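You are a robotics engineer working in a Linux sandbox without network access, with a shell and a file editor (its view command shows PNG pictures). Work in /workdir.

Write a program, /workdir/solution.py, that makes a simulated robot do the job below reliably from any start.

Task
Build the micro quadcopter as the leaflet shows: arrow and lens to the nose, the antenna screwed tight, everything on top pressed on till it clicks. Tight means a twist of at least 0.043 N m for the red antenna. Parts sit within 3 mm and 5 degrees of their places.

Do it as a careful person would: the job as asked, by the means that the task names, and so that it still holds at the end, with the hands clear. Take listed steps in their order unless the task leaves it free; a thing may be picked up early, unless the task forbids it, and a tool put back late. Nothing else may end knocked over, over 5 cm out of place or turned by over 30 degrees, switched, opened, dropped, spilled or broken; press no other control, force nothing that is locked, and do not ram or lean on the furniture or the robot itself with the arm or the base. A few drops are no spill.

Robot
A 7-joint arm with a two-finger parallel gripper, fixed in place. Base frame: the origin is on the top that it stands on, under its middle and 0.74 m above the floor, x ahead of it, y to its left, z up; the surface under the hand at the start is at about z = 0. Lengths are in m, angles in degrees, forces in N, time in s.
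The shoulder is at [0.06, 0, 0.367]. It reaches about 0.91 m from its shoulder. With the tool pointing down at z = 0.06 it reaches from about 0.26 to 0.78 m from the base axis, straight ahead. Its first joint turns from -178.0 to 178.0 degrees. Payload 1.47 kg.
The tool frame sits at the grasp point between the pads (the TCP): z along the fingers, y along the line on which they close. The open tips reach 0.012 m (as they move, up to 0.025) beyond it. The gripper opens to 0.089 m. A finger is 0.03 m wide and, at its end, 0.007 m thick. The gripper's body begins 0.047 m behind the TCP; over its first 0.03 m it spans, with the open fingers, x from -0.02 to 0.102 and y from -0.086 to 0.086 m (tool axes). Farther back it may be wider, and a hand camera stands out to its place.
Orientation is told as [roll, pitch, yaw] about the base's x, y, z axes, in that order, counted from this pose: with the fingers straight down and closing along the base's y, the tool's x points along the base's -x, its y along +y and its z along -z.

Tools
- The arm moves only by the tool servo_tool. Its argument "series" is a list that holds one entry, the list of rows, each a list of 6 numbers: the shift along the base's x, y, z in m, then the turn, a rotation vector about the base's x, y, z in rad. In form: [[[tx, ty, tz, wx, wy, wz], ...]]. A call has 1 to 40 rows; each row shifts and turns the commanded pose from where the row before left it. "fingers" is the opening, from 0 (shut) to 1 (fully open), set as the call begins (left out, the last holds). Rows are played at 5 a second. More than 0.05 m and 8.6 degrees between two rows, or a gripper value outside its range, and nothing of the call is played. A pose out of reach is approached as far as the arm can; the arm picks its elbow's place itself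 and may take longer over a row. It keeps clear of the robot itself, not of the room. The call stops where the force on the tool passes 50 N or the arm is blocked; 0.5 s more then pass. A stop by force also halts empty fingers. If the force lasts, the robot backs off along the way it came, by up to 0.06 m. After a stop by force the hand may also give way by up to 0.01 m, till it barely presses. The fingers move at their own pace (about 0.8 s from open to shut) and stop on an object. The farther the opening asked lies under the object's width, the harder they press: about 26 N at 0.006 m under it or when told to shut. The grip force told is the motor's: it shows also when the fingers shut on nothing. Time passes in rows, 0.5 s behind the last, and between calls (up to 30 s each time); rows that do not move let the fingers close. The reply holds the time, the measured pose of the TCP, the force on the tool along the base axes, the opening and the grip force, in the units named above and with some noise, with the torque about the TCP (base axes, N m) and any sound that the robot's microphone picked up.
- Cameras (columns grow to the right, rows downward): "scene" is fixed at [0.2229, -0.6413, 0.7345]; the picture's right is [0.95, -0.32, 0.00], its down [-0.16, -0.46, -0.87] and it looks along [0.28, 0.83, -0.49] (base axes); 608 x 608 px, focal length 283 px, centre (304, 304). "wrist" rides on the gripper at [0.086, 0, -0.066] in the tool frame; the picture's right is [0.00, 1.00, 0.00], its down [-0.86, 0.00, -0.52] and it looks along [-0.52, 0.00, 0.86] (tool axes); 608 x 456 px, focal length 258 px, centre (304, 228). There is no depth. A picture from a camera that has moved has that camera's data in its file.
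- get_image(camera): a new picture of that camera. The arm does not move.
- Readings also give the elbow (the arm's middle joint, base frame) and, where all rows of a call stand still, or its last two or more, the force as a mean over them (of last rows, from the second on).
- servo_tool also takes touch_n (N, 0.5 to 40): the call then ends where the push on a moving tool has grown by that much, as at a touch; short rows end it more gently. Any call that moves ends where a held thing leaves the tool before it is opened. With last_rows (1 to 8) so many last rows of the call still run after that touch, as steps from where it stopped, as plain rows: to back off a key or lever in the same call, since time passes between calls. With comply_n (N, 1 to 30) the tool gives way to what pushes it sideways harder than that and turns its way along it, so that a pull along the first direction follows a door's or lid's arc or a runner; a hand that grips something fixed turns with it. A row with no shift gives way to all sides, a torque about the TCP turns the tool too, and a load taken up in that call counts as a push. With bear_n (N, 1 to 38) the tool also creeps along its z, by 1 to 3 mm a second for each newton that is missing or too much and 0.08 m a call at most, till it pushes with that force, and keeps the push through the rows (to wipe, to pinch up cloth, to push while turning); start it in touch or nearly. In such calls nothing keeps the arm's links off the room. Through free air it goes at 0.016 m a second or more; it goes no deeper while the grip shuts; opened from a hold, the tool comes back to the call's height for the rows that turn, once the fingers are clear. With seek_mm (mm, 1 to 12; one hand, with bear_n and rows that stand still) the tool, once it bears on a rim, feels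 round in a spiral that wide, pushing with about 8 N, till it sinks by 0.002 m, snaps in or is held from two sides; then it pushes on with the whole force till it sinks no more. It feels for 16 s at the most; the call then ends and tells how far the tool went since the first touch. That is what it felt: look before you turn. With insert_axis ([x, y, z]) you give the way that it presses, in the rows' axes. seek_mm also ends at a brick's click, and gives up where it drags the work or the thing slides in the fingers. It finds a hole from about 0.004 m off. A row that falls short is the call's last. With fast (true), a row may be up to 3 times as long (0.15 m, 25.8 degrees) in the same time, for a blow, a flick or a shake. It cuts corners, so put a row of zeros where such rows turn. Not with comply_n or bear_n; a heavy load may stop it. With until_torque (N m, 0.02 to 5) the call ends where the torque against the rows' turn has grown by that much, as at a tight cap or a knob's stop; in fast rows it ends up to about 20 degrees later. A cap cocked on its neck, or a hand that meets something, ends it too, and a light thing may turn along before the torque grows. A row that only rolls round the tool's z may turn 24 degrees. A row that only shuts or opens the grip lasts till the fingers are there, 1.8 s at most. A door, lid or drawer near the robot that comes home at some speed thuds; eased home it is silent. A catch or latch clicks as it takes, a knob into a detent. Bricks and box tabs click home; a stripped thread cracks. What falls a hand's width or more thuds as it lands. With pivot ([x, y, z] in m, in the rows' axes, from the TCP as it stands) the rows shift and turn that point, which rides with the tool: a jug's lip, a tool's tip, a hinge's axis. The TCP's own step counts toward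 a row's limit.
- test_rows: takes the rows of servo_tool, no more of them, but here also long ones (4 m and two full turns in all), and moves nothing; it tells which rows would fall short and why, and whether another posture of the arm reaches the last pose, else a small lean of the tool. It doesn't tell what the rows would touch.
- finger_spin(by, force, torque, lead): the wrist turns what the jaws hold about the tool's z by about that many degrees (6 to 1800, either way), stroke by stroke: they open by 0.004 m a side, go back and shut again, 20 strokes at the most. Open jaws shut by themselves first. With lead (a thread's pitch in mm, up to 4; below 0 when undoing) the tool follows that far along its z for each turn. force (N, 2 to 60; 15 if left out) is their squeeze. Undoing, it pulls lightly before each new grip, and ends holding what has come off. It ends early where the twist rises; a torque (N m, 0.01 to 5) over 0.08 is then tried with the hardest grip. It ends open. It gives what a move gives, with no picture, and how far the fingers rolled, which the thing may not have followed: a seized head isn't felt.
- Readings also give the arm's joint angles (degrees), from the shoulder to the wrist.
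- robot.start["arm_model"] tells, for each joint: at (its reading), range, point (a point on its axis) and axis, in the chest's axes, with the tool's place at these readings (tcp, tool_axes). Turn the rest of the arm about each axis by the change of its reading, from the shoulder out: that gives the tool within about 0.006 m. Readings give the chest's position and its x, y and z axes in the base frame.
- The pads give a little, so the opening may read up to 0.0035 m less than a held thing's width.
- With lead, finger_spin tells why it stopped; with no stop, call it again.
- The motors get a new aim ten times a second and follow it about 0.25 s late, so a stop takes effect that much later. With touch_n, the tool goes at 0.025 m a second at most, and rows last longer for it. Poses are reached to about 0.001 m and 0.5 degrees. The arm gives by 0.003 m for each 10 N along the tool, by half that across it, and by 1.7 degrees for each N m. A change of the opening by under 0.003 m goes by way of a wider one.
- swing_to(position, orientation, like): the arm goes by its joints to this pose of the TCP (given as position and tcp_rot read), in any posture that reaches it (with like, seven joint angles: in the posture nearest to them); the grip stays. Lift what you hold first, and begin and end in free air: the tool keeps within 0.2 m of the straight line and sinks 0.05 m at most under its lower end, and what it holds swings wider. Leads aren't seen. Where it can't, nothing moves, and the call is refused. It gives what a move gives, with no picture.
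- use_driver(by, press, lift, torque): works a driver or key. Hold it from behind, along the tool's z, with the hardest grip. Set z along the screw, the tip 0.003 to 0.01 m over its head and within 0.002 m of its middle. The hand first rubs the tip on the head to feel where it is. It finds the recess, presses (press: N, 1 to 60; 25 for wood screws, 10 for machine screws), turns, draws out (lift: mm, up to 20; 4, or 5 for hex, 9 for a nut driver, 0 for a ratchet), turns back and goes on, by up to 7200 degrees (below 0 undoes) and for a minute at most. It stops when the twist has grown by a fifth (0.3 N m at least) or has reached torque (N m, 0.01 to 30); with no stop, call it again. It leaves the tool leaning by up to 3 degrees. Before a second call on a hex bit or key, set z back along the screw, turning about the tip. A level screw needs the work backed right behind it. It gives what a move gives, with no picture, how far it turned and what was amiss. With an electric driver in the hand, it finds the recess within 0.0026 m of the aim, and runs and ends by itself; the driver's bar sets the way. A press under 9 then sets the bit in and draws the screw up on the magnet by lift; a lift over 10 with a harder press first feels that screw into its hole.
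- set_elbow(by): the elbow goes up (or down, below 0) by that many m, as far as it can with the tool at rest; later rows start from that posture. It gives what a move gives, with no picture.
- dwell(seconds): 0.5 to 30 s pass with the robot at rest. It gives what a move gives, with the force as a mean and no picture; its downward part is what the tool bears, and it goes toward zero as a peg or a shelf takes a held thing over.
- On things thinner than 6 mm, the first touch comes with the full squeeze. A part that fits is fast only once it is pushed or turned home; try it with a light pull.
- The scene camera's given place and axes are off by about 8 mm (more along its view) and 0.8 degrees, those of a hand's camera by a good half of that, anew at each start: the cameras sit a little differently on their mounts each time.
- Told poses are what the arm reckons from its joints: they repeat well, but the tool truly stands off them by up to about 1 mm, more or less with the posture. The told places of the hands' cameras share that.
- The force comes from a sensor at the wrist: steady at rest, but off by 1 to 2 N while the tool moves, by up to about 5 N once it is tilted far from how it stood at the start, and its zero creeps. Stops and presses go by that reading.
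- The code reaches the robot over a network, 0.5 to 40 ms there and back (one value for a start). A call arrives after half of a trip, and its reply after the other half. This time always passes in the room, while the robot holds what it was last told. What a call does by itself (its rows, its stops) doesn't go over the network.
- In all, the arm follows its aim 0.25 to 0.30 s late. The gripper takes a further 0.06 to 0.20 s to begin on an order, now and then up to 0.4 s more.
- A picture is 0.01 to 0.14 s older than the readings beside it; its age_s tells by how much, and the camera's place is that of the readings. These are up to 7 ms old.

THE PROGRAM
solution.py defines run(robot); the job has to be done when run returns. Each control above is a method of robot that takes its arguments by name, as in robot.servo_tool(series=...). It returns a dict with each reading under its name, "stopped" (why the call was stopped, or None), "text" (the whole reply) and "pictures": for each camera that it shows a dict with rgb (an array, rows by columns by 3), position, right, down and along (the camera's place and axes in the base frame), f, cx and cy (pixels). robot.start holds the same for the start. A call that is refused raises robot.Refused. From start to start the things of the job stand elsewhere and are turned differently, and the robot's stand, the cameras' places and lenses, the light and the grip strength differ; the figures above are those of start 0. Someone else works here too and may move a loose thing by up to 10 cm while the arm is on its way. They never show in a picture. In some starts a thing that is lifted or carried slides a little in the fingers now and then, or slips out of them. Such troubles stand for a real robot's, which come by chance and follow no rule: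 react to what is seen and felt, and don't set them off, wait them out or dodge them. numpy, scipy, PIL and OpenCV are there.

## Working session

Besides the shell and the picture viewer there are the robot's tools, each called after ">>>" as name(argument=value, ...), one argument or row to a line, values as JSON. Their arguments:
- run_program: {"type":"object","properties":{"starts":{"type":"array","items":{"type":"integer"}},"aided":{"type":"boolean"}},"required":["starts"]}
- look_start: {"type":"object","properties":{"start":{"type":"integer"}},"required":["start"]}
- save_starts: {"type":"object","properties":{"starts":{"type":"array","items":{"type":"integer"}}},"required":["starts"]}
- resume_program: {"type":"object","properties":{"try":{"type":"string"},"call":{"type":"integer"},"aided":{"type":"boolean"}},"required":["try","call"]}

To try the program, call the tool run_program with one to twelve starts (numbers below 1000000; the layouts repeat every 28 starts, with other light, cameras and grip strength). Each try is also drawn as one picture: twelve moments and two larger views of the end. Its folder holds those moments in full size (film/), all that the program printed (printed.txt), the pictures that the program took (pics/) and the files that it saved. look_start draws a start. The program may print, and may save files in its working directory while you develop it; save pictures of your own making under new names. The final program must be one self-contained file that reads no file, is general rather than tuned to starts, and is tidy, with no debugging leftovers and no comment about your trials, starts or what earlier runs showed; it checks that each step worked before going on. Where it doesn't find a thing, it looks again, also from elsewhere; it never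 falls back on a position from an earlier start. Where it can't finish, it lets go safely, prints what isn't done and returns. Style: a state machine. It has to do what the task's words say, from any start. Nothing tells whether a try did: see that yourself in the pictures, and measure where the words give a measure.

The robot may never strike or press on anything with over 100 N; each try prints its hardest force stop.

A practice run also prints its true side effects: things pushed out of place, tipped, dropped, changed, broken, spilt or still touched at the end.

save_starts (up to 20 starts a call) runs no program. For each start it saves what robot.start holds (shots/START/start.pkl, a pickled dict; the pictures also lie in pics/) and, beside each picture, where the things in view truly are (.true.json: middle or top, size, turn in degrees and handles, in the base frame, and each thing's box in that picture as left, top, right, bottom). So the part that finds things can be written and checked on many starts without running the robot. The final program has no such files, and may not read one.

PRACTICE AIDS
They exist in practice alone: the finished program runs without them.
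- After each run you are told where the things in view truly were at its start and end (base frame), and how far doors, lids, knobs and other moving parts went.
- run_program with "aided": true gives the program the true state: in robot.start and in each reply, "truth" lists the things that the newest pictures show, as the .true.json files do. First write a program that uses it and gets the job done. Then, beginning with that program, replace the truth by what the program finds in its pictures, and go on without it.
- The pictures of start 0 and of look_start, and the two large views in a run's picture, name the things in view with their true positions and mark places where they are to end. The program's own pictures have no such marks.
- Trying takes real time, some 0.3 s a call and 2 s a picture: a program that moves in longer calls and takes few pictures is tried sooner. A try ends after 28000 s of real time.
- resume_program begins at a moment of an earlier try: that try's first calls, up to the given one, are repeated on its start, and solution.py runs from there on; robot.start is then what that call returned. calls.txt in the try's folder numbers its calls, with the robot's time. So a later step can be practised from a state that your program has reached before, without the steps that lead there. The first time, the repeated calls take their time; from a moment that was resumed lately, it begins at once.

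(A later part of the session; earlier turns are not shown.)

>>> run_program(
  starts=[111,112,113,114,115,117,118,119,120,121,122,123],
)

```text
start 111: the program ran to its end; ended at 766 s after 482 calls; force stops 0; side effects: none; picture: runs/050_start111/film.png
truly, at the start (base frame, m): green flight controller middle [0.361, 0.392, 0.025], turned 143.0 degrees; blue camera middle [0.709, 0.207, 0.01], turned 59.0 degrees; yellow cover middle [0.58, 0.137, 0.027], turned 14.0 degrees; slim purple battery middle [0.544, 0.234, 0.028], turned -22.0 degrees; red antenna middle [0.182, 0.202, 0.048], turned -61.0 degrees; white duct middle [0.23, 0.085, 0.011], turned 140.0 degrees; white duct middle [0.508, 0.11, 0.011], turned -85.0 degrees; white duct middle [0.075, 0.364, 0.025], turned -58.0 degrees; white duct middle [0.486, 0.347, 0.029], turned 109.0 degrees; orange propeller middle [0.229, 0.274, 0.025], turned 2.0 degrees; orange propeller middle [0.471, 0.107, 0.006], turned 74.0 degrees; green propeller middle [0.415, 0.188, 0.025], turned 133.0 degrees; green propeller middle [0.683, 0.264, 0.007], turned -63.0 degrees; carbon frame middle [0.375, 0.28, 0.042], turned 0.0 degrees; quadcopter leaflet middle [0.367, 0.55, 0.133], turned -4.0 degrees; blue jig board middle [0.375, 0.28, 0.017], turned 0.0 degrees
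truly, at the end (base frame, m): blue camera middle [0.375, 0.229, 0.047], turned -1.0 degrees; yellow cover middle [0.375, 0.28, 0.05], turned -180.0 degrees; slim purple battery middle [0.375, 0.28, 0.066], turned 0.0 degrees; red antenna middle [0.375, 0.327, 0.072], turned 153.0 degrees; white duct middle [0.425, 0.322, 0.048], turned 115.0 degrees; white duct middle [0.425, 0.238, 0.048], turned 0.0 degrees; white duct middle [0.325, 0.322, 0.048], turned -1.0 degrees; white duct middle [0.325, 0.238, 0.048], turned 119.0 degrees; orange propeller middle [0.325, 0.238, 0.058], turned 0.0 degrees; orange propeller middle [0.425, 0.322, 0.058], turned 0.0 degrees; green propeller middle [0.325, 0.322, 0.058], turned 180.0 degrees; green propeller middle [0.425, 0.238, 0.058], turned 180.0 degrees; carbon frame middle [0.375, 0.28, 0.042], turned 0.0 degrees; blue jig board middle [0.375, 0.28, 0.017], turned 0.0 degrees; quadcopter leaflet middle [0.367, 0.55, 0.133], turned -4.0 degrees
The quadcopter is built.
clock 766.4 calls 482 cpu 76 rss 357

start 112: the program ran to its end; ended at 797 s after 490 calls; force stops 0; side effects: none; picture: runs/050_start112/film.png
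truly, at the start (base frame, m): green flight controller middle [0.553, 0.336, 0.025], turned 11.0 degrees; blue camera middle [0.252, 0.206, 0.028], turned -8.0 degrees; yellow cover middle [0.614, 0.215, 0.031], turned -27.0 degrees; slim purple battery middle [0.611, 0.116, 0.01], turned 100.0 degrees; red antenna middle [0.21, 0.232, 0.048], turned -66.0 degrees; white duct middle [0.187, 0.154, 0.029], turned 162.0 degrees; white duct middle [0.427, 0.156, 0.029], turned -147.0 degrees; white duct middle [0.478, 0.384, 0.029], turned 168.0 degrees; orange propeller middle [0.272, 0.107, 0.007], turned -138.0 degrees; orange propeller middle [0.717, 0.339, 0.007], turned -179.0 degrees; green propeller middle [0.348, 0.107, 0.007], turned -30.0 degrees; green propeller middle [0.633, 0.389, 0.025], turned 159.0 degrees; carbon frame middle [0.375, 0.28, 0.042], turned 0.0 degrees; blue jig board middle [0.375, 0.28, 0.017], turned 0.0 degrees; quadcopter leaflet middle [0.403, 0.542, 0.133], turned -2.0 degrees
truly, at the end (base frame, m): blue camera middle [0.375, 0.228, 0.047], turned 0.0 degrees; yellow cover middle [0.375, 0.28, 0.05], turned 0.0 degrees; slim purple battery middle [0.375, 0.28, 0.066], turned 0.0 degrees; red antenna middle [0.375, 0.327, 0.072], turned -88.0 degrees; white duct middle [0.425, 0.322, 0.048], turned 121.0 degrees; white duct middle [0.325, 0.322, 0.048], turned 121.0 degrees; white duct middle [0.425, 0.238, 0.048], turned 0.0 degrees; white duct middle [0.325, 0.238, 0.048], turned -120.0 degrees; orange propeller middle [0.425, 0.322, 0.058], turned -180.0 degrees; orange propeller middle [0.325, 0.238, 0.058], turned 180.0 degrees; green propeller middle [0.325, 0.322, 0.058], turned 1.0 degrees; green propeller middle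 [0.425, 0.238, 0.058], turned -180.0 degrees; carbon frame middle [0.375, 0.28, 0.042], turned 0.0 degrees; blue jig board middle [0.375, 0.28, 0.017], turned 0.0 degrees; quadcopter leaflet middle [0.403, 0.542, 0.133], turned -2.0 degrees
GRIP: the fingers missed the duct
INSPECT: the duct is not where it was seen
The quadcopter is built.
clock 797.2 calls 490 cpu 82 rss 363

start 113: the program ran to its end; ended at 663 s after 418 calls; force stops 0; side effects: none; picture: runs/050_start113/film.png
truly, at the start (base frame, m): green flight controller middle [0.632, 0.305, 0.025], turned 153.0 degrees; blue camera middle [0.378, 0.188, 0.028], turned 94.0 degrees; yellow cover middle [0.758, 0.302, 0.013], turned -72.0 degrees; slim purple battery middle [0.616, 0.229, 0.028], turned 62.0 degrees; red antenna middle [0.531, 0.313, 0.048], turned -50.0 degrees; white duct middle [0.241, 0.124, 0.023], turned 10.0 degrees; white duct middle [0.303, 0.225, 0.029], turned -29.0 degrees; white duct middle [0.148, 0.345, 0.029], turned -93.0 degrees; white duct middle [0.285, 0.305, 0.029], turned 0.0 degrees; orange propeller middle [0.539, 0.378, 0.025], turned 42.0 degrees; orange propeller middle [0.479, 0.379, 0.025], turned -23.0 degrees; green propeller middle [0.635, 0.123, 0.007], turned -144.0 degrees; green propeller middle [0.46, 0.133, 0.02], turned -91.0 degrees; carbon frame middle [0.425, 0.28, 0.042], turned 0.0 degrees; blue jig board middle [0.425, 0.28, 0.017], turned 0.0 degrees; quadcopter leaflet middle [0.437, 0.565, 0.133], turned 1.0 degrees
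truly, at the end (base frame, m): blue camera middle [0.425, 0.228, 0.047], turned -1.0 degrees; yellow cover middle [0.425, 0.279, 0.05], turned 0.0 degrees; slim purple battery middle [0.425, 0.279, 0.066], turned 0.0 degrees; red antenna middle [0.425, 0.326, 0.072], turned -38.0 degrees; white duct middle [0.475, 0.237, 0.048], turned 121.0 degrees; white duct middle [0.375, 0.237, 0.048], turned 1.0 degrees; white duct middle [0.475, 0.321, 0.048], turned -120.0 degrees; white duct middle [0.375, 0.321, 0.048], turned 121.0 degrees; orange propeller middle [0.375, 0.237, 0.058], turned 0.0 degrees; orange propeller middle [0.475, 0.321, 0.058], turned 0.0 degrees; green propeller middle [0.375, 0.321, 0.058], turned -180.0 degrees; green propeller middle [0.475, 0.237, 0.058], turned -180.0 degrees; carbon frame middle [0.425, 0.279, 0.042], turned 0.0 degrees; blue jig board middle [0.425, 0.28, 0.017], turned 0.0 degrees; quadcopter leaflet middle [0.437, 0.565, 0.133], turned 1.0 degrees
The quadcopter is built.
clock 662.6 calls 418 cpu 61 rss 361

start 114: the program ran to its end; ended at 727 s after 435 calls; force stops 0; side effects: none; picture: runs/050_start114/film.png
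truly, at the start (base frame, m): green flight controller middle [0.568, 0.11, 0.007], turned 21.0 degrees; blue camera middle [0.476, 0.185, 0.028], turned -116.0 degrees; yellow cover middle [0.509, 0.287, 0.031], turned 123.0 degrees; slim purple battery middle [0.607, 0.264, 0.028], turned 149.0 degrees; red antenna middle [0.175, 0.16, 0.027], turned -86.0 degrees; white duct middle [0.202, 0.245, 0.029], turned -22.0 degrees; white duct middle [0.266, 0.102, 0.011], turned 90.0 degrees; white duct middle [0.085, 0.305, 0.029], turned 0.0 degrees; white duct middle [0.261, 0.381, 0.029], turned -86.0 degrees; orange propeller middle [0.659, 0.313, 0.007], turned -62.0 degrees; orange propeller middle [0.271, 0.182, 0.025], turned 15.0 degrees; green propeller middle [0.126, 0.229, 0.025], turned 132.0 degrees; green propeller middle [0.337, 0.115, 0.007], turned -119.0 degrees; carbon frame middle [0.325, 0.28, 0.042], turned 0.0 degrees; quadcopter leaflet middle [0.316, 0.544, 0.133], turned 3.0 degrees; blue jig board middle [0.325, 0.28, 0.017], turned 0.0 degrees
truly, at the end (base frame, m): blue camera middle [0.325, 0.228, 0.047], turned -1.0 degrees; yellow cover middle [0.325, 0.28, 0.05], turned 180.0 degrees; slim purple battery middle [0.325, 0.28, 0.066], turned -1.0 degrees; red antenna middle [0.325, 0.327, 0.072], turned 143.0 degrees; white duct middle [0.375, 0.237, 0.048], turned 120.0 degrees; white duct middle [0.375, 0.321, 0.048], turned 116.0 degrees; white duct middle [0.275, 0.238, 0.048], turned -120.0 degrees; white duct middle [0.275, 0.322, 0.048], turned 120.0 degrees; orange propeller middle [0.375, 0.321, 0.058], turned -1.0 degrees; orange propeller middle [0.275, 0.238, 0.058], turned 0.0 degrees; green propeller middle [0.375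, 0.237, 0.058], turned 1.0 degrees; green propeller middle [0.275, 0.322, 0.058], turned 180.0 degrees; carbon frame middle [0.325, 0.28, 0.042], turned 0.0 degrees; blue jig board middle [0.325, 0.28, 0.017], turned 0.0 degrees; quadcopter leaflet middle [0.316, 0.544, 0.133], turned 3.0 degrees
The quadcopter is built.
clock 727.0 calls 435 cpu 73 rss 358

start 115: the program ran to its end; ended at 704 s after 440 calls; force stops 0; side effects: none; picture: runs/050_start115/film.png
truly, at the start (base frame, m): green flight controller middle [0.616, 0.145, 0.025], turned 93.0 degrees; blue camera middle [0.262, 0.181, 0.01], turned -113.0 degrees; yellow cover middle [0.229, -0.024, 0.013], turned -60.0 degrees; slim purple battery middle [0.319, -0.131, 0.01], turned 146.0 degrees; red antenna middle [0.351, 0.25, 0.03], turned -150.0 degrees; white duct middle [0.693, 0.218, 0.029], turned -48.0 degrees; white duct middle [0.625, 0.314, 0.029], turned 123.0 degrees; white duct middle [0.782, 0.31, 0.026], turned -17.0 degrees; white duct middle [0.451, 0.343, 0.023], turned -73.0 degrees; orange propeller middle [0.453, 0.262, 0.025], turned -133.0 degrees; orange propeller middle [0.291, 0.113, 0.025], turned -58.0 degrees; green propeller middle [0.401, 0.105, 0.025], turned 80.0 degrees; green propeller middle [0.567, 0.073, 0.025], turned -141.0 degrees; carbon frame middle [0.499, 0.173, 0.042], turned -135.0 degrees; blue jig board middle [0.499, 0.173, 0.017], turned -135.0 degrees
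truly, at the end (base frame, m): blue camera middle [0.462, 0.21, 0.047], turned -136.0 degrees; yellow cover middle [0.498, 0.173, 0.05], turned -135.0 degrees; slim purple battery middle [0.498, 0.173, 0.066], turned -135.0 degrees; red antenna middle [0.532, 0.14, 0.072], turned 175.0 degrees; white duct middle [0.433, 0.168, 0.048], turned -15.0 degrees; white duct middle [0.504, 0.238, 0.048], turned -15.0 degrees; white duct middle [0.493, 0.108, 0.048], turned -15.0 degrees; white duct middle [0.564, 0.179, 0.048], turned 105.0 degrees; orange propeller middle [0.504, 0.238, 0.058], turned -135.0 degrees; orange propeller middle [0.493, 0.108, 0.058], turned 44.0 degrees; green propeller middle [0.564, 0.179, 0.058], turned 45.0 degrees; green propeller middle [0.433, 0.168, 0.058], turned -135.0 degrees; carbon frame middle [0.498, 0.173, 0.042], turned -135.0 degrees; blue jig board middle [0.499, 0.173, 0.017], turned -135.0 degrees; quadcopter leaflet middle [0.676, -0.035, 0.133], turned -136.0 degrees
The quadcopter is built.
clock 704.2 calls 440 cpu 66 rss 360

start 117: the program ran to its end; ended at 698 s after 427 calls; force stops 0; side effects: none; picture: runs/050_start117/film.png
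truly, at the start (base frame, m): green flight controller middle [0.688, 0.105, 0.007], turned -3.0 degrees; blue camera middle [0.323, 0.233, 0.028], turned 155.0 degrees; yellow cover middle [0.769, 0.335, 0.013], turned -92.0 degrees; slim purple battery middle [0.563, 0.112, 0.01], turned 52.0 degrees; red antenna middle [0.17, 0.319, 0.048], turned -84.0 degrees; white duct middle [0.185, 0.205, 0.029], turned 0.0 degrees; white duct middle [0.305, 0.131, 0.025], turned 20.0 degrees; white duct middle [0.41, 0.081, 0.011], turned -66.0 degrees; white duct middle [0.316, 0.341, 0.029], turned 176.0 degrees; orange propeller middle [0.727, 0.237, 0.007], turned 98.0 degrees; orange propeller middle [0.573, 0.243, 0.025], turned -164.0 degrees; green propeller middle [0.768, 0.242, 0.007], turned -98.0 degrees; green propeller middle [0.632, 0.265, 0.025], turned -88.0 degrees; carbon frame middle [0.425, 0.28, 0.042], turned 0.0 degrees; blue jig board middle [0.425, 0.28, 0.017], turned 0.0 degrees
truly, at the end (base frame, m): blue camera middle [0.425, 0.229, 0.047], turned 0.0 degrees; yellow cover middle [0.425, 0.28, 0.05], turned 0.0 degrees; slim purple battery middle [0.425, 0.28, 0.066], turned 0.0 degrees; red antenna middle [0.425, 0.327, 0.072], turned -91.0 degrees; white duct middle [0.375, 0.322, 0.048], turned 1.0 degrees; white duct middle [0.475, 0.238, 0.048], turned 120.0 degrees; white duct middle [0.475, 0.322, 0.048], turned 120.0 degrees; white duct middle [0.375, 0.238, 0.048], turned 1.0 degrees; orange propeller middle [0.475, 0.322, 0.058], turned 179.0 degrees; orange propeller middle [0.375, 0.238, 0.058], turned 180.0 degrees; green propeller middle [0.475, 0.238, 0.058], turned 0.0 degrees; green propeller middle [0.375, 0.322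, 0.058], turned -180.0 degrees; carbon frame middle [0.425, 0.28, 0.042], turned 0.0 degrees; quadcopter leaflet middle [0.437, 0.547, 0.133], turned -1.0 degrees; blue jig board middle [0.425, 0.28, 0.017], turned 0.0 degrees
The quadcopter is built.
clock 697.6 calls 427 cpu 73 rss 357

start 118: the program ran to its end; ended at 718 s after 457 calls; force stops 0; side effects: none; picture: runs/050_start118/film.png
truly, at the start (base frame, m): green flight controller middle [0.62, 0.108, 0.007], turned -58.0 degrees; blue camera middle [0.607, 0.177, 0.028], turned 46.0 degrees; yellow cover middle [0.756, 0.108, 0.013], turned -141.0 degrees; slim purple battery middle [0.518, 0.141, 0.028], turned -136.0 degrees; red antenna middle [0.397, 0.167, 0.048], turned -134.0 degrees; white duct middle [0.235, 0.205, 0.029], turned 0.0 degrees; white duct middle [0.593, 0.367, 0.029], turned 155.0 degrees; white duct middle [0.345, 0.086, 0.011], turned -43.0 degrees; white duct middle [0.314, 0.347, 0.029], turned 28.0 degrees; orange propeller middle [0.428, 0.083, 0.007], turned 132.0 degrees; orange propeller middle [0.826, 0.296, 0.007], turned 90.0 degrees; green propeller middle [0.687, 0.191, 0.025], turned 159.0 degrees; green propeller middle [0.462, 0.368, 0.025], turned -166.0 degrees; landing pad middle [-0.02, 0.316, 0.001], its own corners [[-0.187, 0.159, 0.001], [0.14, 0.155, 0.001], [0.139, 0.485, 0.001], [-0.043, 0.375, 0.001]], 88% lying open; carbon frame middle [0.475, 0.28, 0.042], turned 0.0 degrees; blue jig board middle [0.475, 0.28, 0.017], turned 0.0 degrees
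truly, at the end (base frame, m): blue camera middle [0.475, 0.228, 0.047], turned -1.0 degrees; yellow cover middle [0.475, 0.279, 0.05], turned 0.0 degrees; slim purple battery middle [0.475, 0.279, 0.066], turned 0.0 degrees; red antenna middle [0.475, 0.326, 0.072], turned 99.0 degrees; white duct middle [0.525, 0.237, 0.048], turned 120.0 degrees; white duct middle [0.425, 0.321, 0.048], turned 121.0 degrees; white duct middle [0.525, 0.321, 0.048], turned 8.0 degrees; white duct middle [0.425, 0.237, 0.048], turned 0.0 degrees; orange propeller middle [0.425, 0.237, 0.058], turned 180.0 degrees; orange propeller middle [0.525, 0.321, 0.058], turned -180.0 degrees; green propeller middle [0.525, 0.237, 0.058], turned -180.0 degrees; green propeller middle [0.425, 0.321, 0.058], turned 180.0 degrees; carbon frame middle [0.475, 0.279, 0.042], turned 0.0 degrees; blue jig board middle [0.475, 0.28, 0.017], turned 0.0 degrees; quadcopter leaflet middle [0.49, 0.537, 0.133], turned -1.0 degrees
The quadcopter is built.
clock 718.2 calls 457 cpu 73 rss 358

start 119: the program ran to its end; ended at 916 s after 564 calls; force stops 0; side effects: mq prop1 is still touched; picture: runs/050_start119/film.png
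truly, at the start (base frame, m): green flight controller middle [0.723, 0.18, 0.025], turned -19.0 degrees; blue camera middle [0.802, 0.163, 0.01], turned -78.0 degrees; yellow cover middle [0.723, 0.068, 0.017], turned -66.0 degrees; slim purple battery middle [0.667, 0.168, 0.028], turned 177.0 degrees; red antenna middle [0.398, 0.331, 0.048], turned -177.0 degrees; white duct middle [0.425, 0.063, 0.02], turned -129.0 degrees; white duct middle [0.308, 0.05, 0.011], turned -113.0 degrees; white duct middle [0.317, 0.166, 0.029], turned -47.0 degrees; white duct middle [0.319, 0.333, 0.029], turned -24.0 degrees; orange propeller middle [0.801, 0.257, 0.007], turned 101.0 degrees; orange propeller middle [0.762, 0.363, 0.025], turned 113.0 degrees; green propeller middle [0.517, 0.073, 0.007], turned 166.0 degrees; green propeller middle [0.497, 0.346, 0.025], turned 114.0 degrees; carbon frame middle [0.475, 0.23, 0.042], turned 0.0 degrees; blue jig board middle [0.475, 0.23, 0.017], turned 0.0 degrees; quadcopter leaflet middle [0.499, 0.502, 0.133], turned 1.0 degrees
truly, at the end (base frame, m): blue camera middle [0.475, 0.178, 0.047], turned 0.0 degrees; yellow cover middle [0.475, 0.229, 0.05], turned 0.0 degrees; slim purple battery middle [0.475, 0.229, 0.066], turned -1.0 degrees; red antenna middle [0.475, 0.276, 0.072], turned 166.0 degrees; white duct middle [0.525, 0.187, 0.048], turned -120.0 degrees; white duct middle [0.525, 0.271, 0.048], turned -119.0 degrees; white duct middle [0.425, 0.271, 0.048], turned -119.0 degrees; white duct middle [0.425, 0.187, 0.048], turned 121.0 degrees; orange propeller middle [0.425, 0.187, 0.058], turned 0.0 degrees; orange propeller middle [0.529, 0.182, 0.234], turned -3.0 degrees; green propeller middle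 [0.525, 0.187, 0.058], turned -179.0 degrees; green propeller middle [0.425, 0.271, 0.058], turned 0.0 degrees; carbon frame middle [0.475, 0.229, 0.042], turned 0.0 degrees; blue jig board middle [0.475, 0.23, 0.017], turned 0.0 degrees; quadcopter leaflet middle [0.499, 0.502, 0.133], turned 1.0 degrees
GRIP: the orange propeller slipped out of the fingers
GRIP: there is no grip on the orange propeller
GRIP: there is no grip on the orange propeller
GRIP: the fingers missed the orange propeller
GRIP: the orange propeller slipped out of the fingers
INSPECT: the orange propeller is not where it was seen
INSPECT: the orange propeller is not where it was seen
INSPECT: the orange propeller is not where it was seen
Not done: orange propeller.
clock 916.1 calls 564 cpu 96 rss 360

start 120: the program ran to its end; ended at 716 s after 438 calls; force stops 0; side effects: none; picture: runs/050_start120/film.png
truly, at the start (base frame, m): green flight controller middle [0.508, 0.032, 0.025], turned -156.0 degrees; blue camera middle [0.396, -0.238, 0.01], turned -154.0 degrees; yellow cover middle [0.6, -0.127, 0.031], turned -131.0 degrees; slim purple battery middle [0.439, -0.223, 0.028], turned -138.0 degrees; red antenna middle [0.306, 0.074, 0.048], turned -15.0 degrees; white duct middle [0.24, 0.049, 0.029], turned -45.0 degrees; white duct middle [0.298, -0.062, 0.029], turned -104.0 degrees; white duct middle [0.368, 0.155, 0.029], turned -71.0 degrees; white duct middle [0.41, 0.045, 0.029], turned 89.0 degrees; orange propeller middle [0.702, -0.132, 0.025], turned 168.0 degrees; orange propeller middle [0.578, -0.294, 0.025], turned 145.0 degrees; green propeller middle [0.35, -0.145, 0.025], turned 45.0 degrees; green propeller middle [0.741, -0.238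, 0.007], turned -160.0 degrees; carbon frame middle [0.463, -0.067, 0.042], turned -45.0 degrees; blue jig board middle [0.463, -0.067, 0.017], turned -45.0 degrees
truly, at the end (base frame, m): blue camera middle [0.427, -0.103, 0.047], turned -45.0 degrees; yellow cover middle [0.463, -0.067, 0.05], turned -45.0 degrees; slim purple battery middle [0.463, -0.067, 0.066], turned -45.0 degrees; red antenna middle [0.496, -0.034, 0.072], turned -9.0 degrees; white duct middle [0.398, -0.061, 0.048], turned 75.0 degrees; white duct middle [0.528, -0.073, 0.048], turned 76.0 degrees; white duct middle [0.469, -0.132, 0.048], turned -164.0 degrees; white duct middle [0.457, -0.002, 0.048], turned -165.0 degrees; orange propeller middle [0.398, -0.061, 0.058], turned 135.0 degrees; orange propeller middle [0.528, -0.073, 0.058], turned 135.0 degrees; green propeller middle [0.457, -0.002, 0.058], turned -45.0 degrees; green propeller middle [0.469, -0.132, 0.058], turned 135.0 degrees; carbon frame middle [0.463, -0.067, 0.042], turned -45.0 degrees; blue jig board middle [0.463, -0.067, 0.017], turned -45.0 degrees; quadcopter leaflet middle [0.588, 0.199, 0.133], turned -44.0 degrees
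INSPECT: the battery is not where it was seen
The quadcopter is built.
clock 716.2 calls 438 cpu 75 rss 360

start 121: the program ran to its end; ended at 716 s after 453 calls; force stops 0; side effects: none; picture: runs/050_start121/film.png
truly, at the start (base frame, m): green flight controller middle [0.371, 0.174, 0.025], turned -172.0 degrees; blue camera middle [0.596, 0.104, 0.01], turned 85.0 degrees; yellow cover middle [0.476, 0.117, 0.017], turned 120.0 degrees; slim purple battery middle [0.555, 0.189, 0.028], turned 84.0 degrees; white duct middle [0.185, 0.205, 0.029], turned 0.0 degrees; white duct middle [0.413, 0.386, 0.029], turned 81.0 degrees; white duct middle [0.172, 0.332, 0.029], turned 0.0 degrees; white duct middle [0.257, 0.106, 0.011], turned 9.0 degrees; orange propeller middle [0.685, 0.378, 0.025], turned 173.0 degrees; orange propeller middle [0.754, 0.167, 0.007], turned -22.0 degrees; green propeller middle [0.392, 0.106, 0.007], turned -67.0 degrees; green propeller middle [0.601, 0.236, 0.025], turned 161.0 degrees; carbon frame middle [0.425, 0.28, 0.042], turned 0.0 degrees; blue jig board middle [0.425, 0.28, 0.017], turned 0.0 degrees
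truly, at the end (base frame, m): blue camera middle [0.425, 0.228, 0.047], turned -1.0 degrees; yellow cover middle [0.425, 0.28, 0.05], turned 180.0 degrees; slim purple battery middle [0.425, 0.28, 0.066], turned 0.0 degrees; red antenna middle [0.425, 0.327, 0.072], turned -118.0 degrees; white duct middle [0.475, 0.238, 0.048], turned 0.0 degrees; white duct middle [0.375, 0.238, 0.048], turned 0.0 degrees; white duct middle [0.375, 0.322, 0.048], turned -120.0 degrees; white duct middle [0.475, 0.322, 0.048], turned -2.0 degrees; orange propeller middle [0.475, 0.322, 0.058], turned -180.0 degrees; orange propeller middle [0.375, 0.238, 0.058], turned 0.0 degrees; green propeller middle [0.475, 0.238, 0.058], turned 0.0 degrees; green propeller middle [0.375, 0.322, 0.058], turned 180.0 degrees; carbon frame middle [0.425, 0.28, 0.042], turned 0.0 degrees; blue jig board middle [0.425, 0.28, 0.017], turned 0.0 degrees; quadcopter leaflet middle [0.459, 0.548, 0.133], turned -4.0 degrees
GRIP: the flight controller has been moved
INSPECT: the flight controller is not where it was seen
The quadcopter is built.
clock 716.4 calls 453 cpu 65 rss 356

start 122: the program ran to its end; ended at 954 s after 642 calls; force stops 0; side effects: none; picture: runs/050_start122/film.png
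truly, at the start (base frame, m): green flight controller middle [0.505, 0.131, 0.017], turned 127.0 degrees; blue camera middle [0.693, 0.219, 0.028], turned 27.0 degrees; yellow cover middle [0.679, 0.361, 0.031], turned 52.0 degrees; slim purple battery middle [0.791, 0.156, 0.009], turned 171.0 degrees; red antenna middle [0.169, 0.357, 0.03], turned 179.0 degrees; white duct middle [0.32, 0.344, 0.029], turned -121.0 degrees; white duct middle [0.59, 0.381, 0.029], turned -27.0 degrees; white duct middle [0.235, 0.305, 0.029], turned 0.0 degrees; white duct middle [0.335, 0.121, 0.022], turned 134.0 degrees; orange propeller middle [0.582, 0.115, 0.006], turned 98.0 degrees; orange propeller middle [0.565, 0.261, 0.025], turned 76.0 degrees; green propeller middle [0.8, 0.252, 0.007], turned -7.0 degrees; green propeller middle [0.708, 0.088, 0.007], turned 129.0 degrees
truly, at the end (base frame, m): blue camera middle [0.475, 0.228, 0.047], turned -1.0 degrees; yellow cover middle [0.475, 0.279, 0.05], turned 180.0 degrees; slim purple battery middle [0.475, 0.279, 0.066], turned 0.0 degrees; red antenna middle [0.475, 0.326, 0.072], turned 149.0 degrees; white duct middle [0.425, 0.322, 0.048], turned 0.0 degrees; white duct middle [0.425, 0.238, 0.048], turned -1.0 degrees; white duct middle [0.525, 0.321, 0.048], turned 120.0 degrees; white duct middle [0.525, 0.237, 0.048], turned 119.0 degrees; orange propeller middle [0.525, 0.321, 0.058], turned -180.0 degrees; orange propeller middle [0.425, 0.238, 0.058], turned 1.0 degrees; green propeller middle [0.525, 0.237, 0.058], turned 180.0 degrees; green propeller middle [0.425, 0.322, 0.058], turned -180.0 degrees; carbon frame middle [0.475, 0.279, 0.042], turned 0.0 degrees; blue jig board middle [0.475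, 0.28, 0.017], turned 0.0 degrees; quadcopter leaflet middle [0.49, 0.553, 0.133], turned -2.0 degrees
SET_DOWN: the battery slipped out of the fingers
SET_DOWN: the battery slipped out of the fingers
SEAT: the duct slipped out of the fingers
SEAT: the duct slipped out of the fingers
SEAT: the green propeller slipped out of the fingers
SET_DOWN: the orange propeller slipped out of the fingers
The quadcopter is built.
clock 954.2 calls 642 cpu 96 rss 362

start 123: the program ran to its end; ended at 760 s after 490 calls; force stops 0; side effects: none; picture: runs/050_start123/film.png
truly, at the start (base frame, m): green flight controller middle [0.764, 0.168, 0.025], turned 0.0 degrees; blue camera middle [0.487, 0.332, 0.028], turned 98.0 degrees; yellow cover middle [0.4, 0.219, 0.031], turned -49.0 degrees; slim purple battery middle [0.527, 0.119, 0.028], turned -104.0 degrees; red antenna middle [0.354, 0.342, 0.048], turned -94.0 degrees; white duct middle [0.285, 0.155, 0.029], turned 0.0 degrees; white duct middle [0.342, 0.074, 0.023], turned -43.0 degrees; white duct middle [0.275, 0.32, 0.029], turned 72.0 degrees; white duct middle [0.466, 0.04, 0.011], turned 168.0 degrees; orange propeller middle [0.408, 0.142, 0.025], turned -9.0 degrees; orange propeller middle [0.799, 0.242, 0.025], turned -45.0 degrees; green propeller middle [0.614, 0.128, 0.025], turned -47.0 degrees; green propeller middle [0.759, 0.352, 0.025], turned 89.0 degrees; carbon frame middle [0.525, 0.23, 0.042], turned 0.0 degrees; blue jig board middle [0.525, 0.23, 0.017], turned 0.0 degrees; quadcopter leaflet middle [0.487, 0.508, 0.133], turned 0.0 degrees
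truly, at the end (base frame, m): blue camera middle [0.525, 0.178, 0.047], turned -1.0 degrees; yellow cover middle [0.525, 0.23, 0.05], turned 0.0 degrees; slim purple battery middle [0.525, 0.23, 0.066], turned 1.0 degrees; red antenna middle [0.525, 0.277, 0.072], turned -110.0 degrees; white duct middle [0.475, 0.272, 0.048], turned 120.0 degrees; white duct middle [0.575, 0.188, 0.048], turned 120.0 degrees; white duct middle [0.475, 0.188, 0.048], turned 0.0 degrees; white duct middle [0.575, 0.272, 0.048], turned 0.0 degrees; orange propeller middle [0.575, 0.272, 0.058], turned 0.0 degrees; orange propeller middle [0.475, 0.188, 0.058], turned -179.0 degrees; green propeller middle [0.575, 0.188, 0.058], turned 0.0 degrees; green propeller middle [0.475, 0.272, 0.058], turned 0.0 degrees; carbon frame middle [0.525, 0.23, 0.042], turned 0.0 degrees; blue jig board middle [0.525, 0.23, 0.017], turned 0.0 degrees; quadcopter leaflet middle [0.487, 0.508, 0.133], turned 0.0 degrees
GRIP: the fingers missed the orange propeller
INSPECT: the orange propeller is not where it was seen
SEAT: the orange propeller is not in the fingers as it should be
The quadcopter is built.
clock 760.1 calls 490 cpu 69 rss 359
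```

```bash
cd /workdir && ls src && wc -l src/*.py && ls runs | tail -15 && cat runs/050_start119/printed.txt
```

```text
a_geometry.py
b_models.py
c_vision.py
d_search.py
e_arm.py
f_parts.py
g_room.py
h_planner.py
i_builder.py
   312 src/a_geometry.py
    74 src/b_models.py
   269 src/c_vision.py
   117 src/d_search.py
   156 src/e_arm.py
   158 src/f_parts.py
   344 src/g_room.py
   330 src/h_planner.py
   527 src/i_builder.py
  2287 total
047_start105
048_start90
049_start116
050_start111
050_start112
050_start113
050_start114
050_start115
050_start117
050_start118
050_start119
050_start120
050_start121
050_start122
050_start123
GRIP: the orange propeller slipped out of the fingers
GRIP: there is no grip on the orange propeller
GRIP: there is no grip on the orange propeller
GRIP: the fingers missed the orange propeller
GRIP: the orange propeller slipped out of the fingers
INSPECT: the orange propeller is not where it was seen
INSPECT: the orange propeller is not where it was seen
INSPECT: the orange propeller is not where it was seen
Not done: orange propeller.
clock 916.1 calls 564 cpu 96 rss 360
```

```bash
cd /workdir && cat src/i_builder.py
```

```text
# ----------------------------------------------------------------------------------- state machine

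NEAR, WIDE = .175, .33
TWIST, THREAD_MM = .058, .7
ENGAGED = .003
MOST_TRIES = 24
ROCKING = MM * np.array([(0, 0, 1.5), (3, 0, 1.5), (-3, 0, 1.5), (0, 3, 1.5), (0, -3, 1.5)])
NUDGES = MM * np.array([(0, 0, 0), (0, 0, 0), (1.3, 0, 0), (-1.3, 0, 0), (0, 1, 0), (0, -1, 0)])


class State(Enum):
    FIND_FRAME = auto()
    REFIND_FRAME = auto()
    SURVEY = auto()
    CHOOSE = auto()
    INSPECT = auto()
    GRIP = auto()
    SEAT = auto()
    PRESS = auto()
    SCREW = auto()
    CHECK = auto()
    REFASTEN = auto()
    UNFASTEN = auto()
    SET_DOWN = auto()
    FIND_FALLEN = auto()
    FINISH = auto()


class Slip(Setback):
    """The held part has left the fingers."""


class Builder:
    """Each state is the method of the same name, which returns the state to go to."""

    def __init__(self, robot):
        self.robot, self.arm = robot, Arm(robot)
        self.steps = list(leaflet_steps())   # those that are still to do
        self.room = self.item = self.plan = None
        self.hold = None       # the held part's pose in the tool's frame
        self.views = []        # the latest pictures of the part in hand
        self.failed = []       # the tool poses of grips that didn't work
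        self.tries = self.surveys = 0
        self.snaps = 0         # the snaps heard before the fingers last closed on a part
        self.tight = False     # whether the antenna has taken the full twist
        self.jolted = False    # whether the hand has worked on the build since the frame was last seen in place
        self.clearing = False  # whether the part in hand is only taken out of another one's way
        self.lost_catches = 0  # those that have let go and could not be closed again

    def run(self, state=State.FIND_FRAME):
        while state is not State.FINISH and self.tries <= MOST_TRIES:
            try:
                state = getattr(self, state.name.lower())()
            except (Setback, self.robot.Refused) as trouble:
                print(f'{state.name}: {trouble}')
                state = self.recover(trouble)
        self.finish()

    def recover(self, trouble):
        self.tries += 1
        if self.room is None:
            return State.FIND_FRAME
        if isinstance(trouble, Slip):
            return State.FIND_FALLEN
        return State.CHOOSE if self.hold is None else State.SET_DOWN

    @property
    def step(self):
        return self.steps[0]

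    @property
    def clicked(self):
        return self.arm.snaps > self.snaps

    @property
    def open_catches(self):
        due = sum(item.kind.joint is Joint.CATCH for item in self.room.built)
        return due - self.arm.snaps + len(self.arm.pops)

    def needed(self, kind):
        return sum(step.kind is kind for step in self.steps)

    def due(self, item):
        """Whether a part is to go on now."""
        return not self.clearing and any(step.kind is item.kind for step in self.steps[:1])

    def step_of(self, item, steps):
        """The one of these steps on whose seat a part is."""
        return min((step for step in steps if step.kind is item.kind),
                   key=lambda step: apart(self.room.frame @ step.seat, item.pose)[0])

    def planner(self):
        return Planner(self.arm, self.room, self.item)

    # moves

    def move(self, poses, stride=.04, **options):
        """Follows the poses and returns why that was stopped, if it was. Notices a part that slips out."""
        stopped = self.arm.follow(poses, stride, **options)
        if self.hold is not None and ('left the tool' in str(stopped) or self.arm.opening < self.plan.width - .006):
            self.item.pose, self.hold = self.arm.tool @ self.hold, None
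            raise Slip(f'the {self.item.kind.name} slipped out of the fingers')
        return stopped

    def rise(self, height, stride=.01, **options):
        return self.move([shift(height * Z) @ self.arm.tool], stride, **options)

    def take_route(self, goals, opening=None):
        """Goes to the first of the goals to which there is a clear way; returns whether there was one."""
        planner = Planner(self.arm, self.room, self.item if self.hold is not None else None)
        options = {} if opening is None else {'fingers': opening / FULL_OPENING}
        for goal in goals:
            way = planner.route(goal, max(opening or 0, self.arm.opening), self.hold)
            if way:
                if self.move(way, **options):
                    self.rise(.03, touch_n=10)
                    raise Setback('the arm was stopped on its way')
                return True
        return False

    def travel(self, goals, opening=None):
        if self.arm.contortion > 35:
            self.arm.raise_elbow()
        if self.arm.contortion > 50:
            self.straighten()
        goals = list(islice(goals, 6))
        if not self.take_route(goals, opening):
            self.rise(.03, touch_n=5)
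            if not self.take_route(goals, opening):
                raise Setback('no clear way')

    def straighten(self):
        """Lifts the hand high over the frame, where the arm can swing back into its usual posture."""
        turns = sorted(range(-150, 151, 60), key=lambda turned: abs(turned - heading(self.arm.tool)))
        if not self.take_route(map(self.room.perch, turns)):
            self.rise(max(.3 - self.arm.tool[2, 3], .01), .02, touch_n=5)
        self.arm.swing(self.room.perch())

    def arrive(self, goal, stride, touch):
        """Goes straight to goal, feeling its way; returns how far short of it the tool came to rest."""
        for _ in range(2):
            if self.move([goal], stride, touch_n=touch) or apart(self.arm.tool, goal)[0] < 1.2 * MM:
                break
        return apart(self.arm.tool, goal)[0]

    def close_on_part(self):
        """Takes the planned grip from where the hand waits."""
        item, plan = self.item, self.plan
        tool = item.pose @ plan.tool
        if self.arm.objection([tool]):
            raise Setback(f'the arm does not reach the {item.kind.name}')
        self.snaps = self.arm.snaps
        self.jolted |= self.room.on_build(item.centre)
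        arrived = self.arrive(tool, .005, 4) < .003
        if arrived:
            self.arm.set_opening(0)
        if not arrived or abs(self.arm.opening - plan.width) > max(.3 * plan.width * plan.askew, .0035):
            self.arm.set_opening(plan.opening)
            self.move([shift(plan.way) @ tool], .01)
            raise Setback(f'the fingers missed the {item.kind.name}')
        if plan.askew:
            plan.width = min(plan.width, self.arm.opening)
        off = inverse(self.arm.tool) @ tool
        self.hold = shift(-origin(off)[1] * Y) @ off @ inverse(plan.tool)

    def grip_seated(self):
        self.plan = next(self.planner().grips(self.item, slant_cost), None)
        if self.plan is None:
            raise Setback(f'there is no grip on the seated {self.item.kind.name}')
        self.arm.set_opening(self.plan.opening)
        self.travel([shift(self.plan.way) @ self.item.pose @ self.plan.tool])
        self.close_on_part()

    def height_over(self, seat):
        return (self.arm.tool @ self.hold)[2, 3] - (self.room.frame @ seat)[2, 3]

    def push(self, seat, most):
        """Pushes the held part down in short steps, giving way sideways, until it clicks or the push is at most."""
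        unloaded = self.arm.force
        for _ in range(40):
            push = self.arm.force - unloaded
            if self.clicked or push[2] > (most if self.height_over(seat) < .0045 else min(most, 10)):
                break
            self.arm.urge(MM * np.r_[.1 * push[:2], -.7])
        if push[2] > 3.5:
            self.arm.urge(origin(self.arm.tool) - origin(self.arm.aim))

    def let_go(self, opening, way):
        self.item.pose, self.hold = self.arm.tool @ self.hold, None
        self.arm.set_opening(opening)
        self.move([shift(way) @ self.arm.tool], .01)

    # looking

    def look_at(self, target, distance, earlier=()):
        self.travel(self.planner().viewpoints(target, distance, earlier), FULL_OPENING)
        return self.arm.look()

    def look_around(self, target, distance, count):
        views = []
        for _ in range(count):
            views.append(self.look_at(target, distance, views))
        return views

    def look_over(self):
        """Pictures of the whole work place, taken from other places each time."""
        self.item, views = None, []
        shifts = [(0, -.07, .05), (.07, .05, -.11), (-.06, -.14, 0)]
        along, *across = shifts[self.surveys % len(shifts)]
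        self.surveys += 1
        for k, x in enumerate(np.linspace(-.28, .28, 5) + along):
            target = origin(self.room.jig @ shift((x, across[k % 2], -.01)))
            with suppress(Setback):
                views.append(self.look_at(target, WIDE, views[-1:] if self.surveys > 1 else ()))
        return views

    def discover(self, views):
        for kind in dict.fromkeys(step.kind for step in self.steps):
            self.room.discover(kind, self.needed(kind), views)

    def measure_hold(self, view):
        """Fits the held part in the picture; returns how far it has moved in the fingers, and turned."""
        guesses = [self.hold, inverse(self.plan.held)] if self.plan.askew else [self.hold]
        hold, score = best_fit(fit_in_hand(self.item.kind.shape, view, guess) for guess in guesses)
        moved, turned = apart(self.hold, hold)
        if score < (MATCH / 2 if moved < 1.5 * MM else MATCH - .12):
            raise Setback(f'the {self.item.kind.name} is not in the fingers as it should be')
        self.hold = hold
        return moved, turned

    def measure_frame(self, view):
        room = self.room
        hiding = room.build()[1:] + [(self.item.kind.shape, view.tool @ self.hold)]
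        frame, score = polish(room.frame_shape, [Sight(view, hiding)], room.frame,
                              (.001, .001, .0002, .0003, .0003, .01), (4, 2.5, 1.5, 1.5))
        if score > MATCH - .15:
            room.move_frame(shift((room.frame[2, 3] - frame[2, 3]) * Z) @ frame)

    # states

    def find_frame(self):
        pictures = self.robot.start['pictures']
        if self.tries:
            side = turn(Z, [45, -45, 0, 90, -90][self.tries % 5])
            self.arm.swing(side @ shift((.5, 0, .42)) @ turn(Z, 180) @ FINGERS_DOWN)
            pictures = {name: self.robot.get_image(camera=name)['pictures'][name] for name in pictures}
        room = Room(find_board([View(p, camera_pose(p), 0, np.eye(4)) for p in pictures.values()]))
        self.arm.set_opening(FULL_OPENING)
        self.arm.swing(room.perch())
        self.arm.balance_white(room.frame)
        top = self.arm.look()
        if room.find_frame(top) < MATCH / 2:
            raise Setback('the frame is not in the picture')
        self.room = room
        try:
            wide = [top] + self.look_over()
            room.find_leaflet(wide)
            near = self.look_around(origin(room.frame) + .01 * Z, NEAR + .01, 3)
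            mount, score = room.fit_frame(near, wide)
            if score < MATCH:
                raise Setback('the pictures of the frame disagree')
        except Setback:
            self.room = None
            raise
        self.arm.mount, self.tries = mount, 0
        room.find_leaflet(wide)
        self.discover(wide + near[:1])
        return State.CHOOSE

    def refind_frame(self):
        self.item, views = None, []
        for _ in range(4):
            views.append(self.look_at(origin(self.room.frame) + .01 * Z, NEAR + .01, views))
            if len(views) > 1 and self.room.follow_frame(views[-2:]):
                self.jolted = False
                self.discover(views)
                return State.CHOOSE
        print('The frame has left its nest.')
        return State.FINISH

    def survey(self):
        self.tries += 2
        self.discover(self.look_over())
        return State.CHOOSE

    def choose(self):
        self.clearing = False
        if self.jolted:
            return State.REFIND_FRAME
        if self.arm.pops and self.open_catches > self.lost_catches:
            return State.REFASTEN
        if not self.steps:
            return State.FINISH
        items = self.room.strays() or [item for item in self.room.loose if item.kind is self.step.kind]
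        self.item = max(items, key=lambda item: item.score - item.trouble, default=None)
        return State.INSPECT if items else State.SURVEY

    def inspect(self):
        room, item = self.room, self.item
        self.views = views = []
        fits = [(item.pose, 0)]
        with suppress(Setback):
            views.append(self.look_at(item.centre, NEAR))
            for _ in range(3):
                views.append(self.look_at(item.centre, NEAR, views))
                fits = room.identify(item.kind, room.sights(views, item.centre, item), item.centre, [item.pose])
                if fits[0][1] < MATCH / 2 or not item.kind.in_doubt(fits):
                    break
        found = fits[0][1] > MATCH
        if found:
            (item.pose, item.score), item.near = fits[0], True
        else:
            room.dismiss(item)
        room.refresh(views, item)
        self.discover(views)
        if not found:
            raise Setback(f'the {item.kind.name} is not where it was seen')
        return State.GRIP if self.clearing or item in (room.strays() or [item]) else State.CHOOSE

    def grip(self):
        room, item = self.room, self.item
        self.clearing |= any(stray is not item for stray in room.strays())
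        self.plan = plan = self.planner().grip_for(self.step if self.due(item) else None, self.failed)
        if plan is None:
            return self.make_room()
        self.failed.append(item.pose @ plan.tool)
        item.trouble += .2
        self.arm.set_opening(plan.opening)
        self.travel([shift(plan.way) @ item.pose @ plan.tool])
        if not room.confirm(item, self.arm.look(), self.views):
            raise Setback(f'the {item.kind.name} has been moved')
        self.close_on_part()
        self.failed.pop()
        if self.clicked:
            self.let_go(plan.opening, plan.way)
            return State.CHECK
        if item.kind.joint is Joint.THREAD and apart(room.frame @ self.step.seat, item.pose)[0] < item.kind.lead:
            return State.SCREW
        self.move([shift(plan.lift) @ item.pose @ plan.tool], .01)
        self.measure_hold(self.arm.look())
        return State.SEAT if plan.direct else State.SET_DOWN

    def make_room(self):
        """Turns to the part that is nearest to one that can't be gripped. If that is seated, it comes off again."""
        room, blocked = self.room, self.item
        blocked.trouble += .2
        self.item = room.hindrance(blocked) if self.due(blocked) or blocked in room.strays() else None
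        if self.item is None:
            raise Setback(f'there is no grip on the {blocked.kind.name}')
        self.tries += 1
        self.clearing = True
        return State.INSPECT if self.item in room.loose else State.UNFASTEN

    def unfasten(self):
        """Takes a seated duct off. It is rocked until its catch lets go, or it would lift the frame as well."""
        room, item, pops = self.room, self.item, len(self.arm.pops)
        item.trouble += .5
        self.grip_seated()
        seated, tool = item.pose, self.arm.tool
        for rocking in ROCKING:
            if len(self.arm.pops) == pops:
                self.move([shift(rocking) @ tool], .001, touch_n=8)
        if len(self.arm.pops) == pops:
            self.move([tool], .001, touch_n=8)
            self.let_go(self.plan.opening, self.plan.way)
            item.pose = seated
            raise Setback(f'the {item.kind.name} does not come off')
        undone = self.step_of(item, leaflet_steps())
        self.steps = [step for step in leaflet_steps() if step in self.steps or step is undone]
        room.built.remove(item)
        room.loose.append(item)
        self.move(shift([ROCKING[0], STANDOFF * Z]) @ tool, .004)
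        return State.SET_DOWN

    def seat(self):
        kind, width = self.step.kind, self.plan.width
        choice = self.planner().seat_for(self.step, inverse(self.hold), width, -1.5 * MM)
        if choice is None:
            raise Setback(f'the {kind.name} cannot go to its seat as it is held')
        seat, way = choice

        def above(height):
            return shift(height * Z) @ self.room.frame @ seat @ inverse(self.hold)

        self.jolted = True
        self.travel([above(kind.lead + .012)])
        for nudge in NUDGES:
            view = self.arm.look()
            moved, turned = self.measure_hold(view)
            if moved > .003 or turned > 6:
                self.tries += 1
                return State.SEAT
            self.measure_frame(view)
            nudge = shift(self.arm.tool[:3, :3] @ nudge * (1, 1, 0))
            self.arrive(nudge @ above(kind.lead + .002), .004, 3)
            self.move([nudge @ above(-MM if kind.joint is Joint.THREAD else ENGAGED)], .001, touch_n=3)
            entered = self.height_over(seat) < kind.lead - 1.5 * MM
            if kind.joint is Joint.THREAD:
                if entered:
                    return State.SCREW
            elif self.fasten(seat) if kind.push else entered:
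                self.let_go(width + RELEASE, way)
                return State.CHECK if kind.push or self.clicked else State.PRESS
            self.rise(kind.lead + .012 - self.height_over(seat), .006)
        raise Setback(f'the {kind.name} does not go onto its seat')

    def fasten(self, seat):
        """Pushes the held part home. One that jams just short of it is let fall straight, and pushed again."""
        kind = self.item.kind
        self.push(seat, kind.push)
        engaged = self.height_over(seat) < ENGAGED
        if kind.joint is Joint.PINS:
            return engaged
        if engaged and not self.clicked:
            self.arm.set_opening(self.plan.width + RELEASE)
            self.arm.set_opening(0)
            self.push(seat, kind.push)
        return self.clicked

    def press(self):
        """Presses a part that lies on its seat home with the shut fingertips, which leaves it free to settle."""
        top = self.room.frame @ self.step.seat @ shift(self.item.kind.shape.corners[:, 2].max() * Z)
        tools = top @ turn(Z, [90, -90]) @ FINGERS_DOWN @ shift(-fingertip(0) * Z)
        tool = tools[strain(tools).argmin()]
        self.arm.set_opening(0)
        self.travel([shift(.015 * Z) @ tool])
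        if not self.move([shift(.004 * Z) @ tool], .004, touch_n=3):
            self.move([shift(-.006 * Z) @ tool], .0007, touch_n=8)
        self.rise(STANDOFF)
        return State.CHECK

    def screw(self):
        """Starts the thread without letting go, then spins the antenna on until it has twice taken the twist."""
        stud, grip_height = origin(self.room.frame @ self.step.seat), self.arm.tool[2, 3]
        turns = np.arange(10, 140, 10)
        self.move(shift(stud - np.outer(turns / 360, THREAD_MM * MM * Z)) @ turn(Z, -turns) @ shift(-stud)
                  @ self.arm.tool, until_torque=1.5 * TWIST)
        self.let_go(self.plan.width + 1.5 * RELEASE, 0 * Z)
        stops = 0
        for degrees in (540, 720, 360, 360, 360, 360, 360):
            self.move([shift([*stud[:2], grip_height]) @ turn(Z, yaw(self.arm.tool)) @ FINGERS_DOWN], .002, touch_n=3)
            stopped = str(self.arm.spin(degrees, torque=TWIST, lead=THREAD_MM, force=15))
            if 'hold nothing' in stopped:
                raise Slip('the antenna has fallen off its stud')
            stops = stops + 1 if 'twist' in stopped else 0
            if stops == 2:
                break
        self.tight = stops == 2
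        self.rise(STANDOFF)
        return State.CHECK

    def check(self):
        room, item = self.room, self.item
        step = self.step_of(item, self.steps)
        seats = room.frame @ step.seats
        item.pose = seats[apart(seats, item.pose)[1].argmin()]
        fast = self.tight if item.kind.joint is Joint.THREAD else self.clicked
        seated = (room.on_seat(item, [self.arm.look()], fast)
                  or room.on_seat(item, self.look_around(item.centre, NEAR, 2), fast))
        if not seated or not (fast or item.kind.joint is Joint.PINS):
            raise Setback(f'the {item.kind.name} is not fast on its seat')
        self.steps.remove(step)
        room.loose.remove(item)
        room.built.append(item)
        self.item, self.failed, self.tries, self.jolted = None, [], 0, False
        return State.CHOOSE

    def refasten(self):
        """Grips and lightly presses the parts around the place where a catch let go, until one clicks."""
        suspects = [item for item in self.room.built if item.kind.joint is Joint.CATCH]
        for self.item in sorted(suspects, key=lambda item: norm(item.centre - self.arm.pops[-1]))[:5]:
            seated = self.item.pose
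            with suppress(Setback):
                self.grip_seated()
                self.push(inverse(self.room.frame) @ seated, 4)
                self.let_go(self.plan.opening, self.plan.way)
            self.item.pose = seated
            if self.open_catches <= self.lost_catches:
                return State.CHOOSE
        self.lost_catches += 1
        return State.CHOOSE

    def set_down(self):
        self.tries += 1
        for _ in range(3):
            tool, way = self.planner().rest_for(inverse(self.hold), self.plan.width)
            self.travel([shift(.025 * Z) @ tool])
            moved = turned = 0
            with suppress(Setback):
                moved, turned = self.measure_hold(self.arm.look())
            if moved < 1.5 * MM and turned < 1.5:
                break
        if not self.move([shift(.003 * Z) @ tool], .004, touch_n=3):
            self.move([shift(-.001 * Z) @ tool], .001, touch_n=2)
        self.let_go(self.plan.width + 2 * RELEASE, way)
        self.item.near, self.failed = False, []
        return State.INSPECT if self.due(self.item) and not self.jolted else State.CHOOSE

    def find_fallen(self):
        below = self.item.centre
        below[2] = self.room.ground_height(below) + .01
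        self.room.loose.remove(self.item)
        self.item, self.failed = None, []
        self.rise(.03, touch_n=5)
        self.discover(self.look_around(below, (NEAR + WIDE) / 2, 2))
        return State.CHOOSE

    def finish(self):
        if self.hold is not None:
            with suppress(Setback, self.robot.Refused):
                self.set_down()
        if self.hold is not None:
            with suppress(Setback):
                self.rise(-self.arm.tool[2, 3], .003, touch_n=3)
                self.let_go(self.plan.width + RELEASE, STANDOFF * Z)
        if self.room:
            with suppress(Setback, self.robot.Refused):
                self.item = None
                self.travel(self.planner().viewpoints(origin(self.room.frame), WIDE, ()), FULL_OPENING)
        undone = [step.kind.name for step in self.steps] + ['a catch that has let go'] * self.lost_catches
        print(f'Not done: {", ".join(undone)}.' if undone else 'The quadcopter is built.')


def run(robot):
    Builder(robot).run()
```

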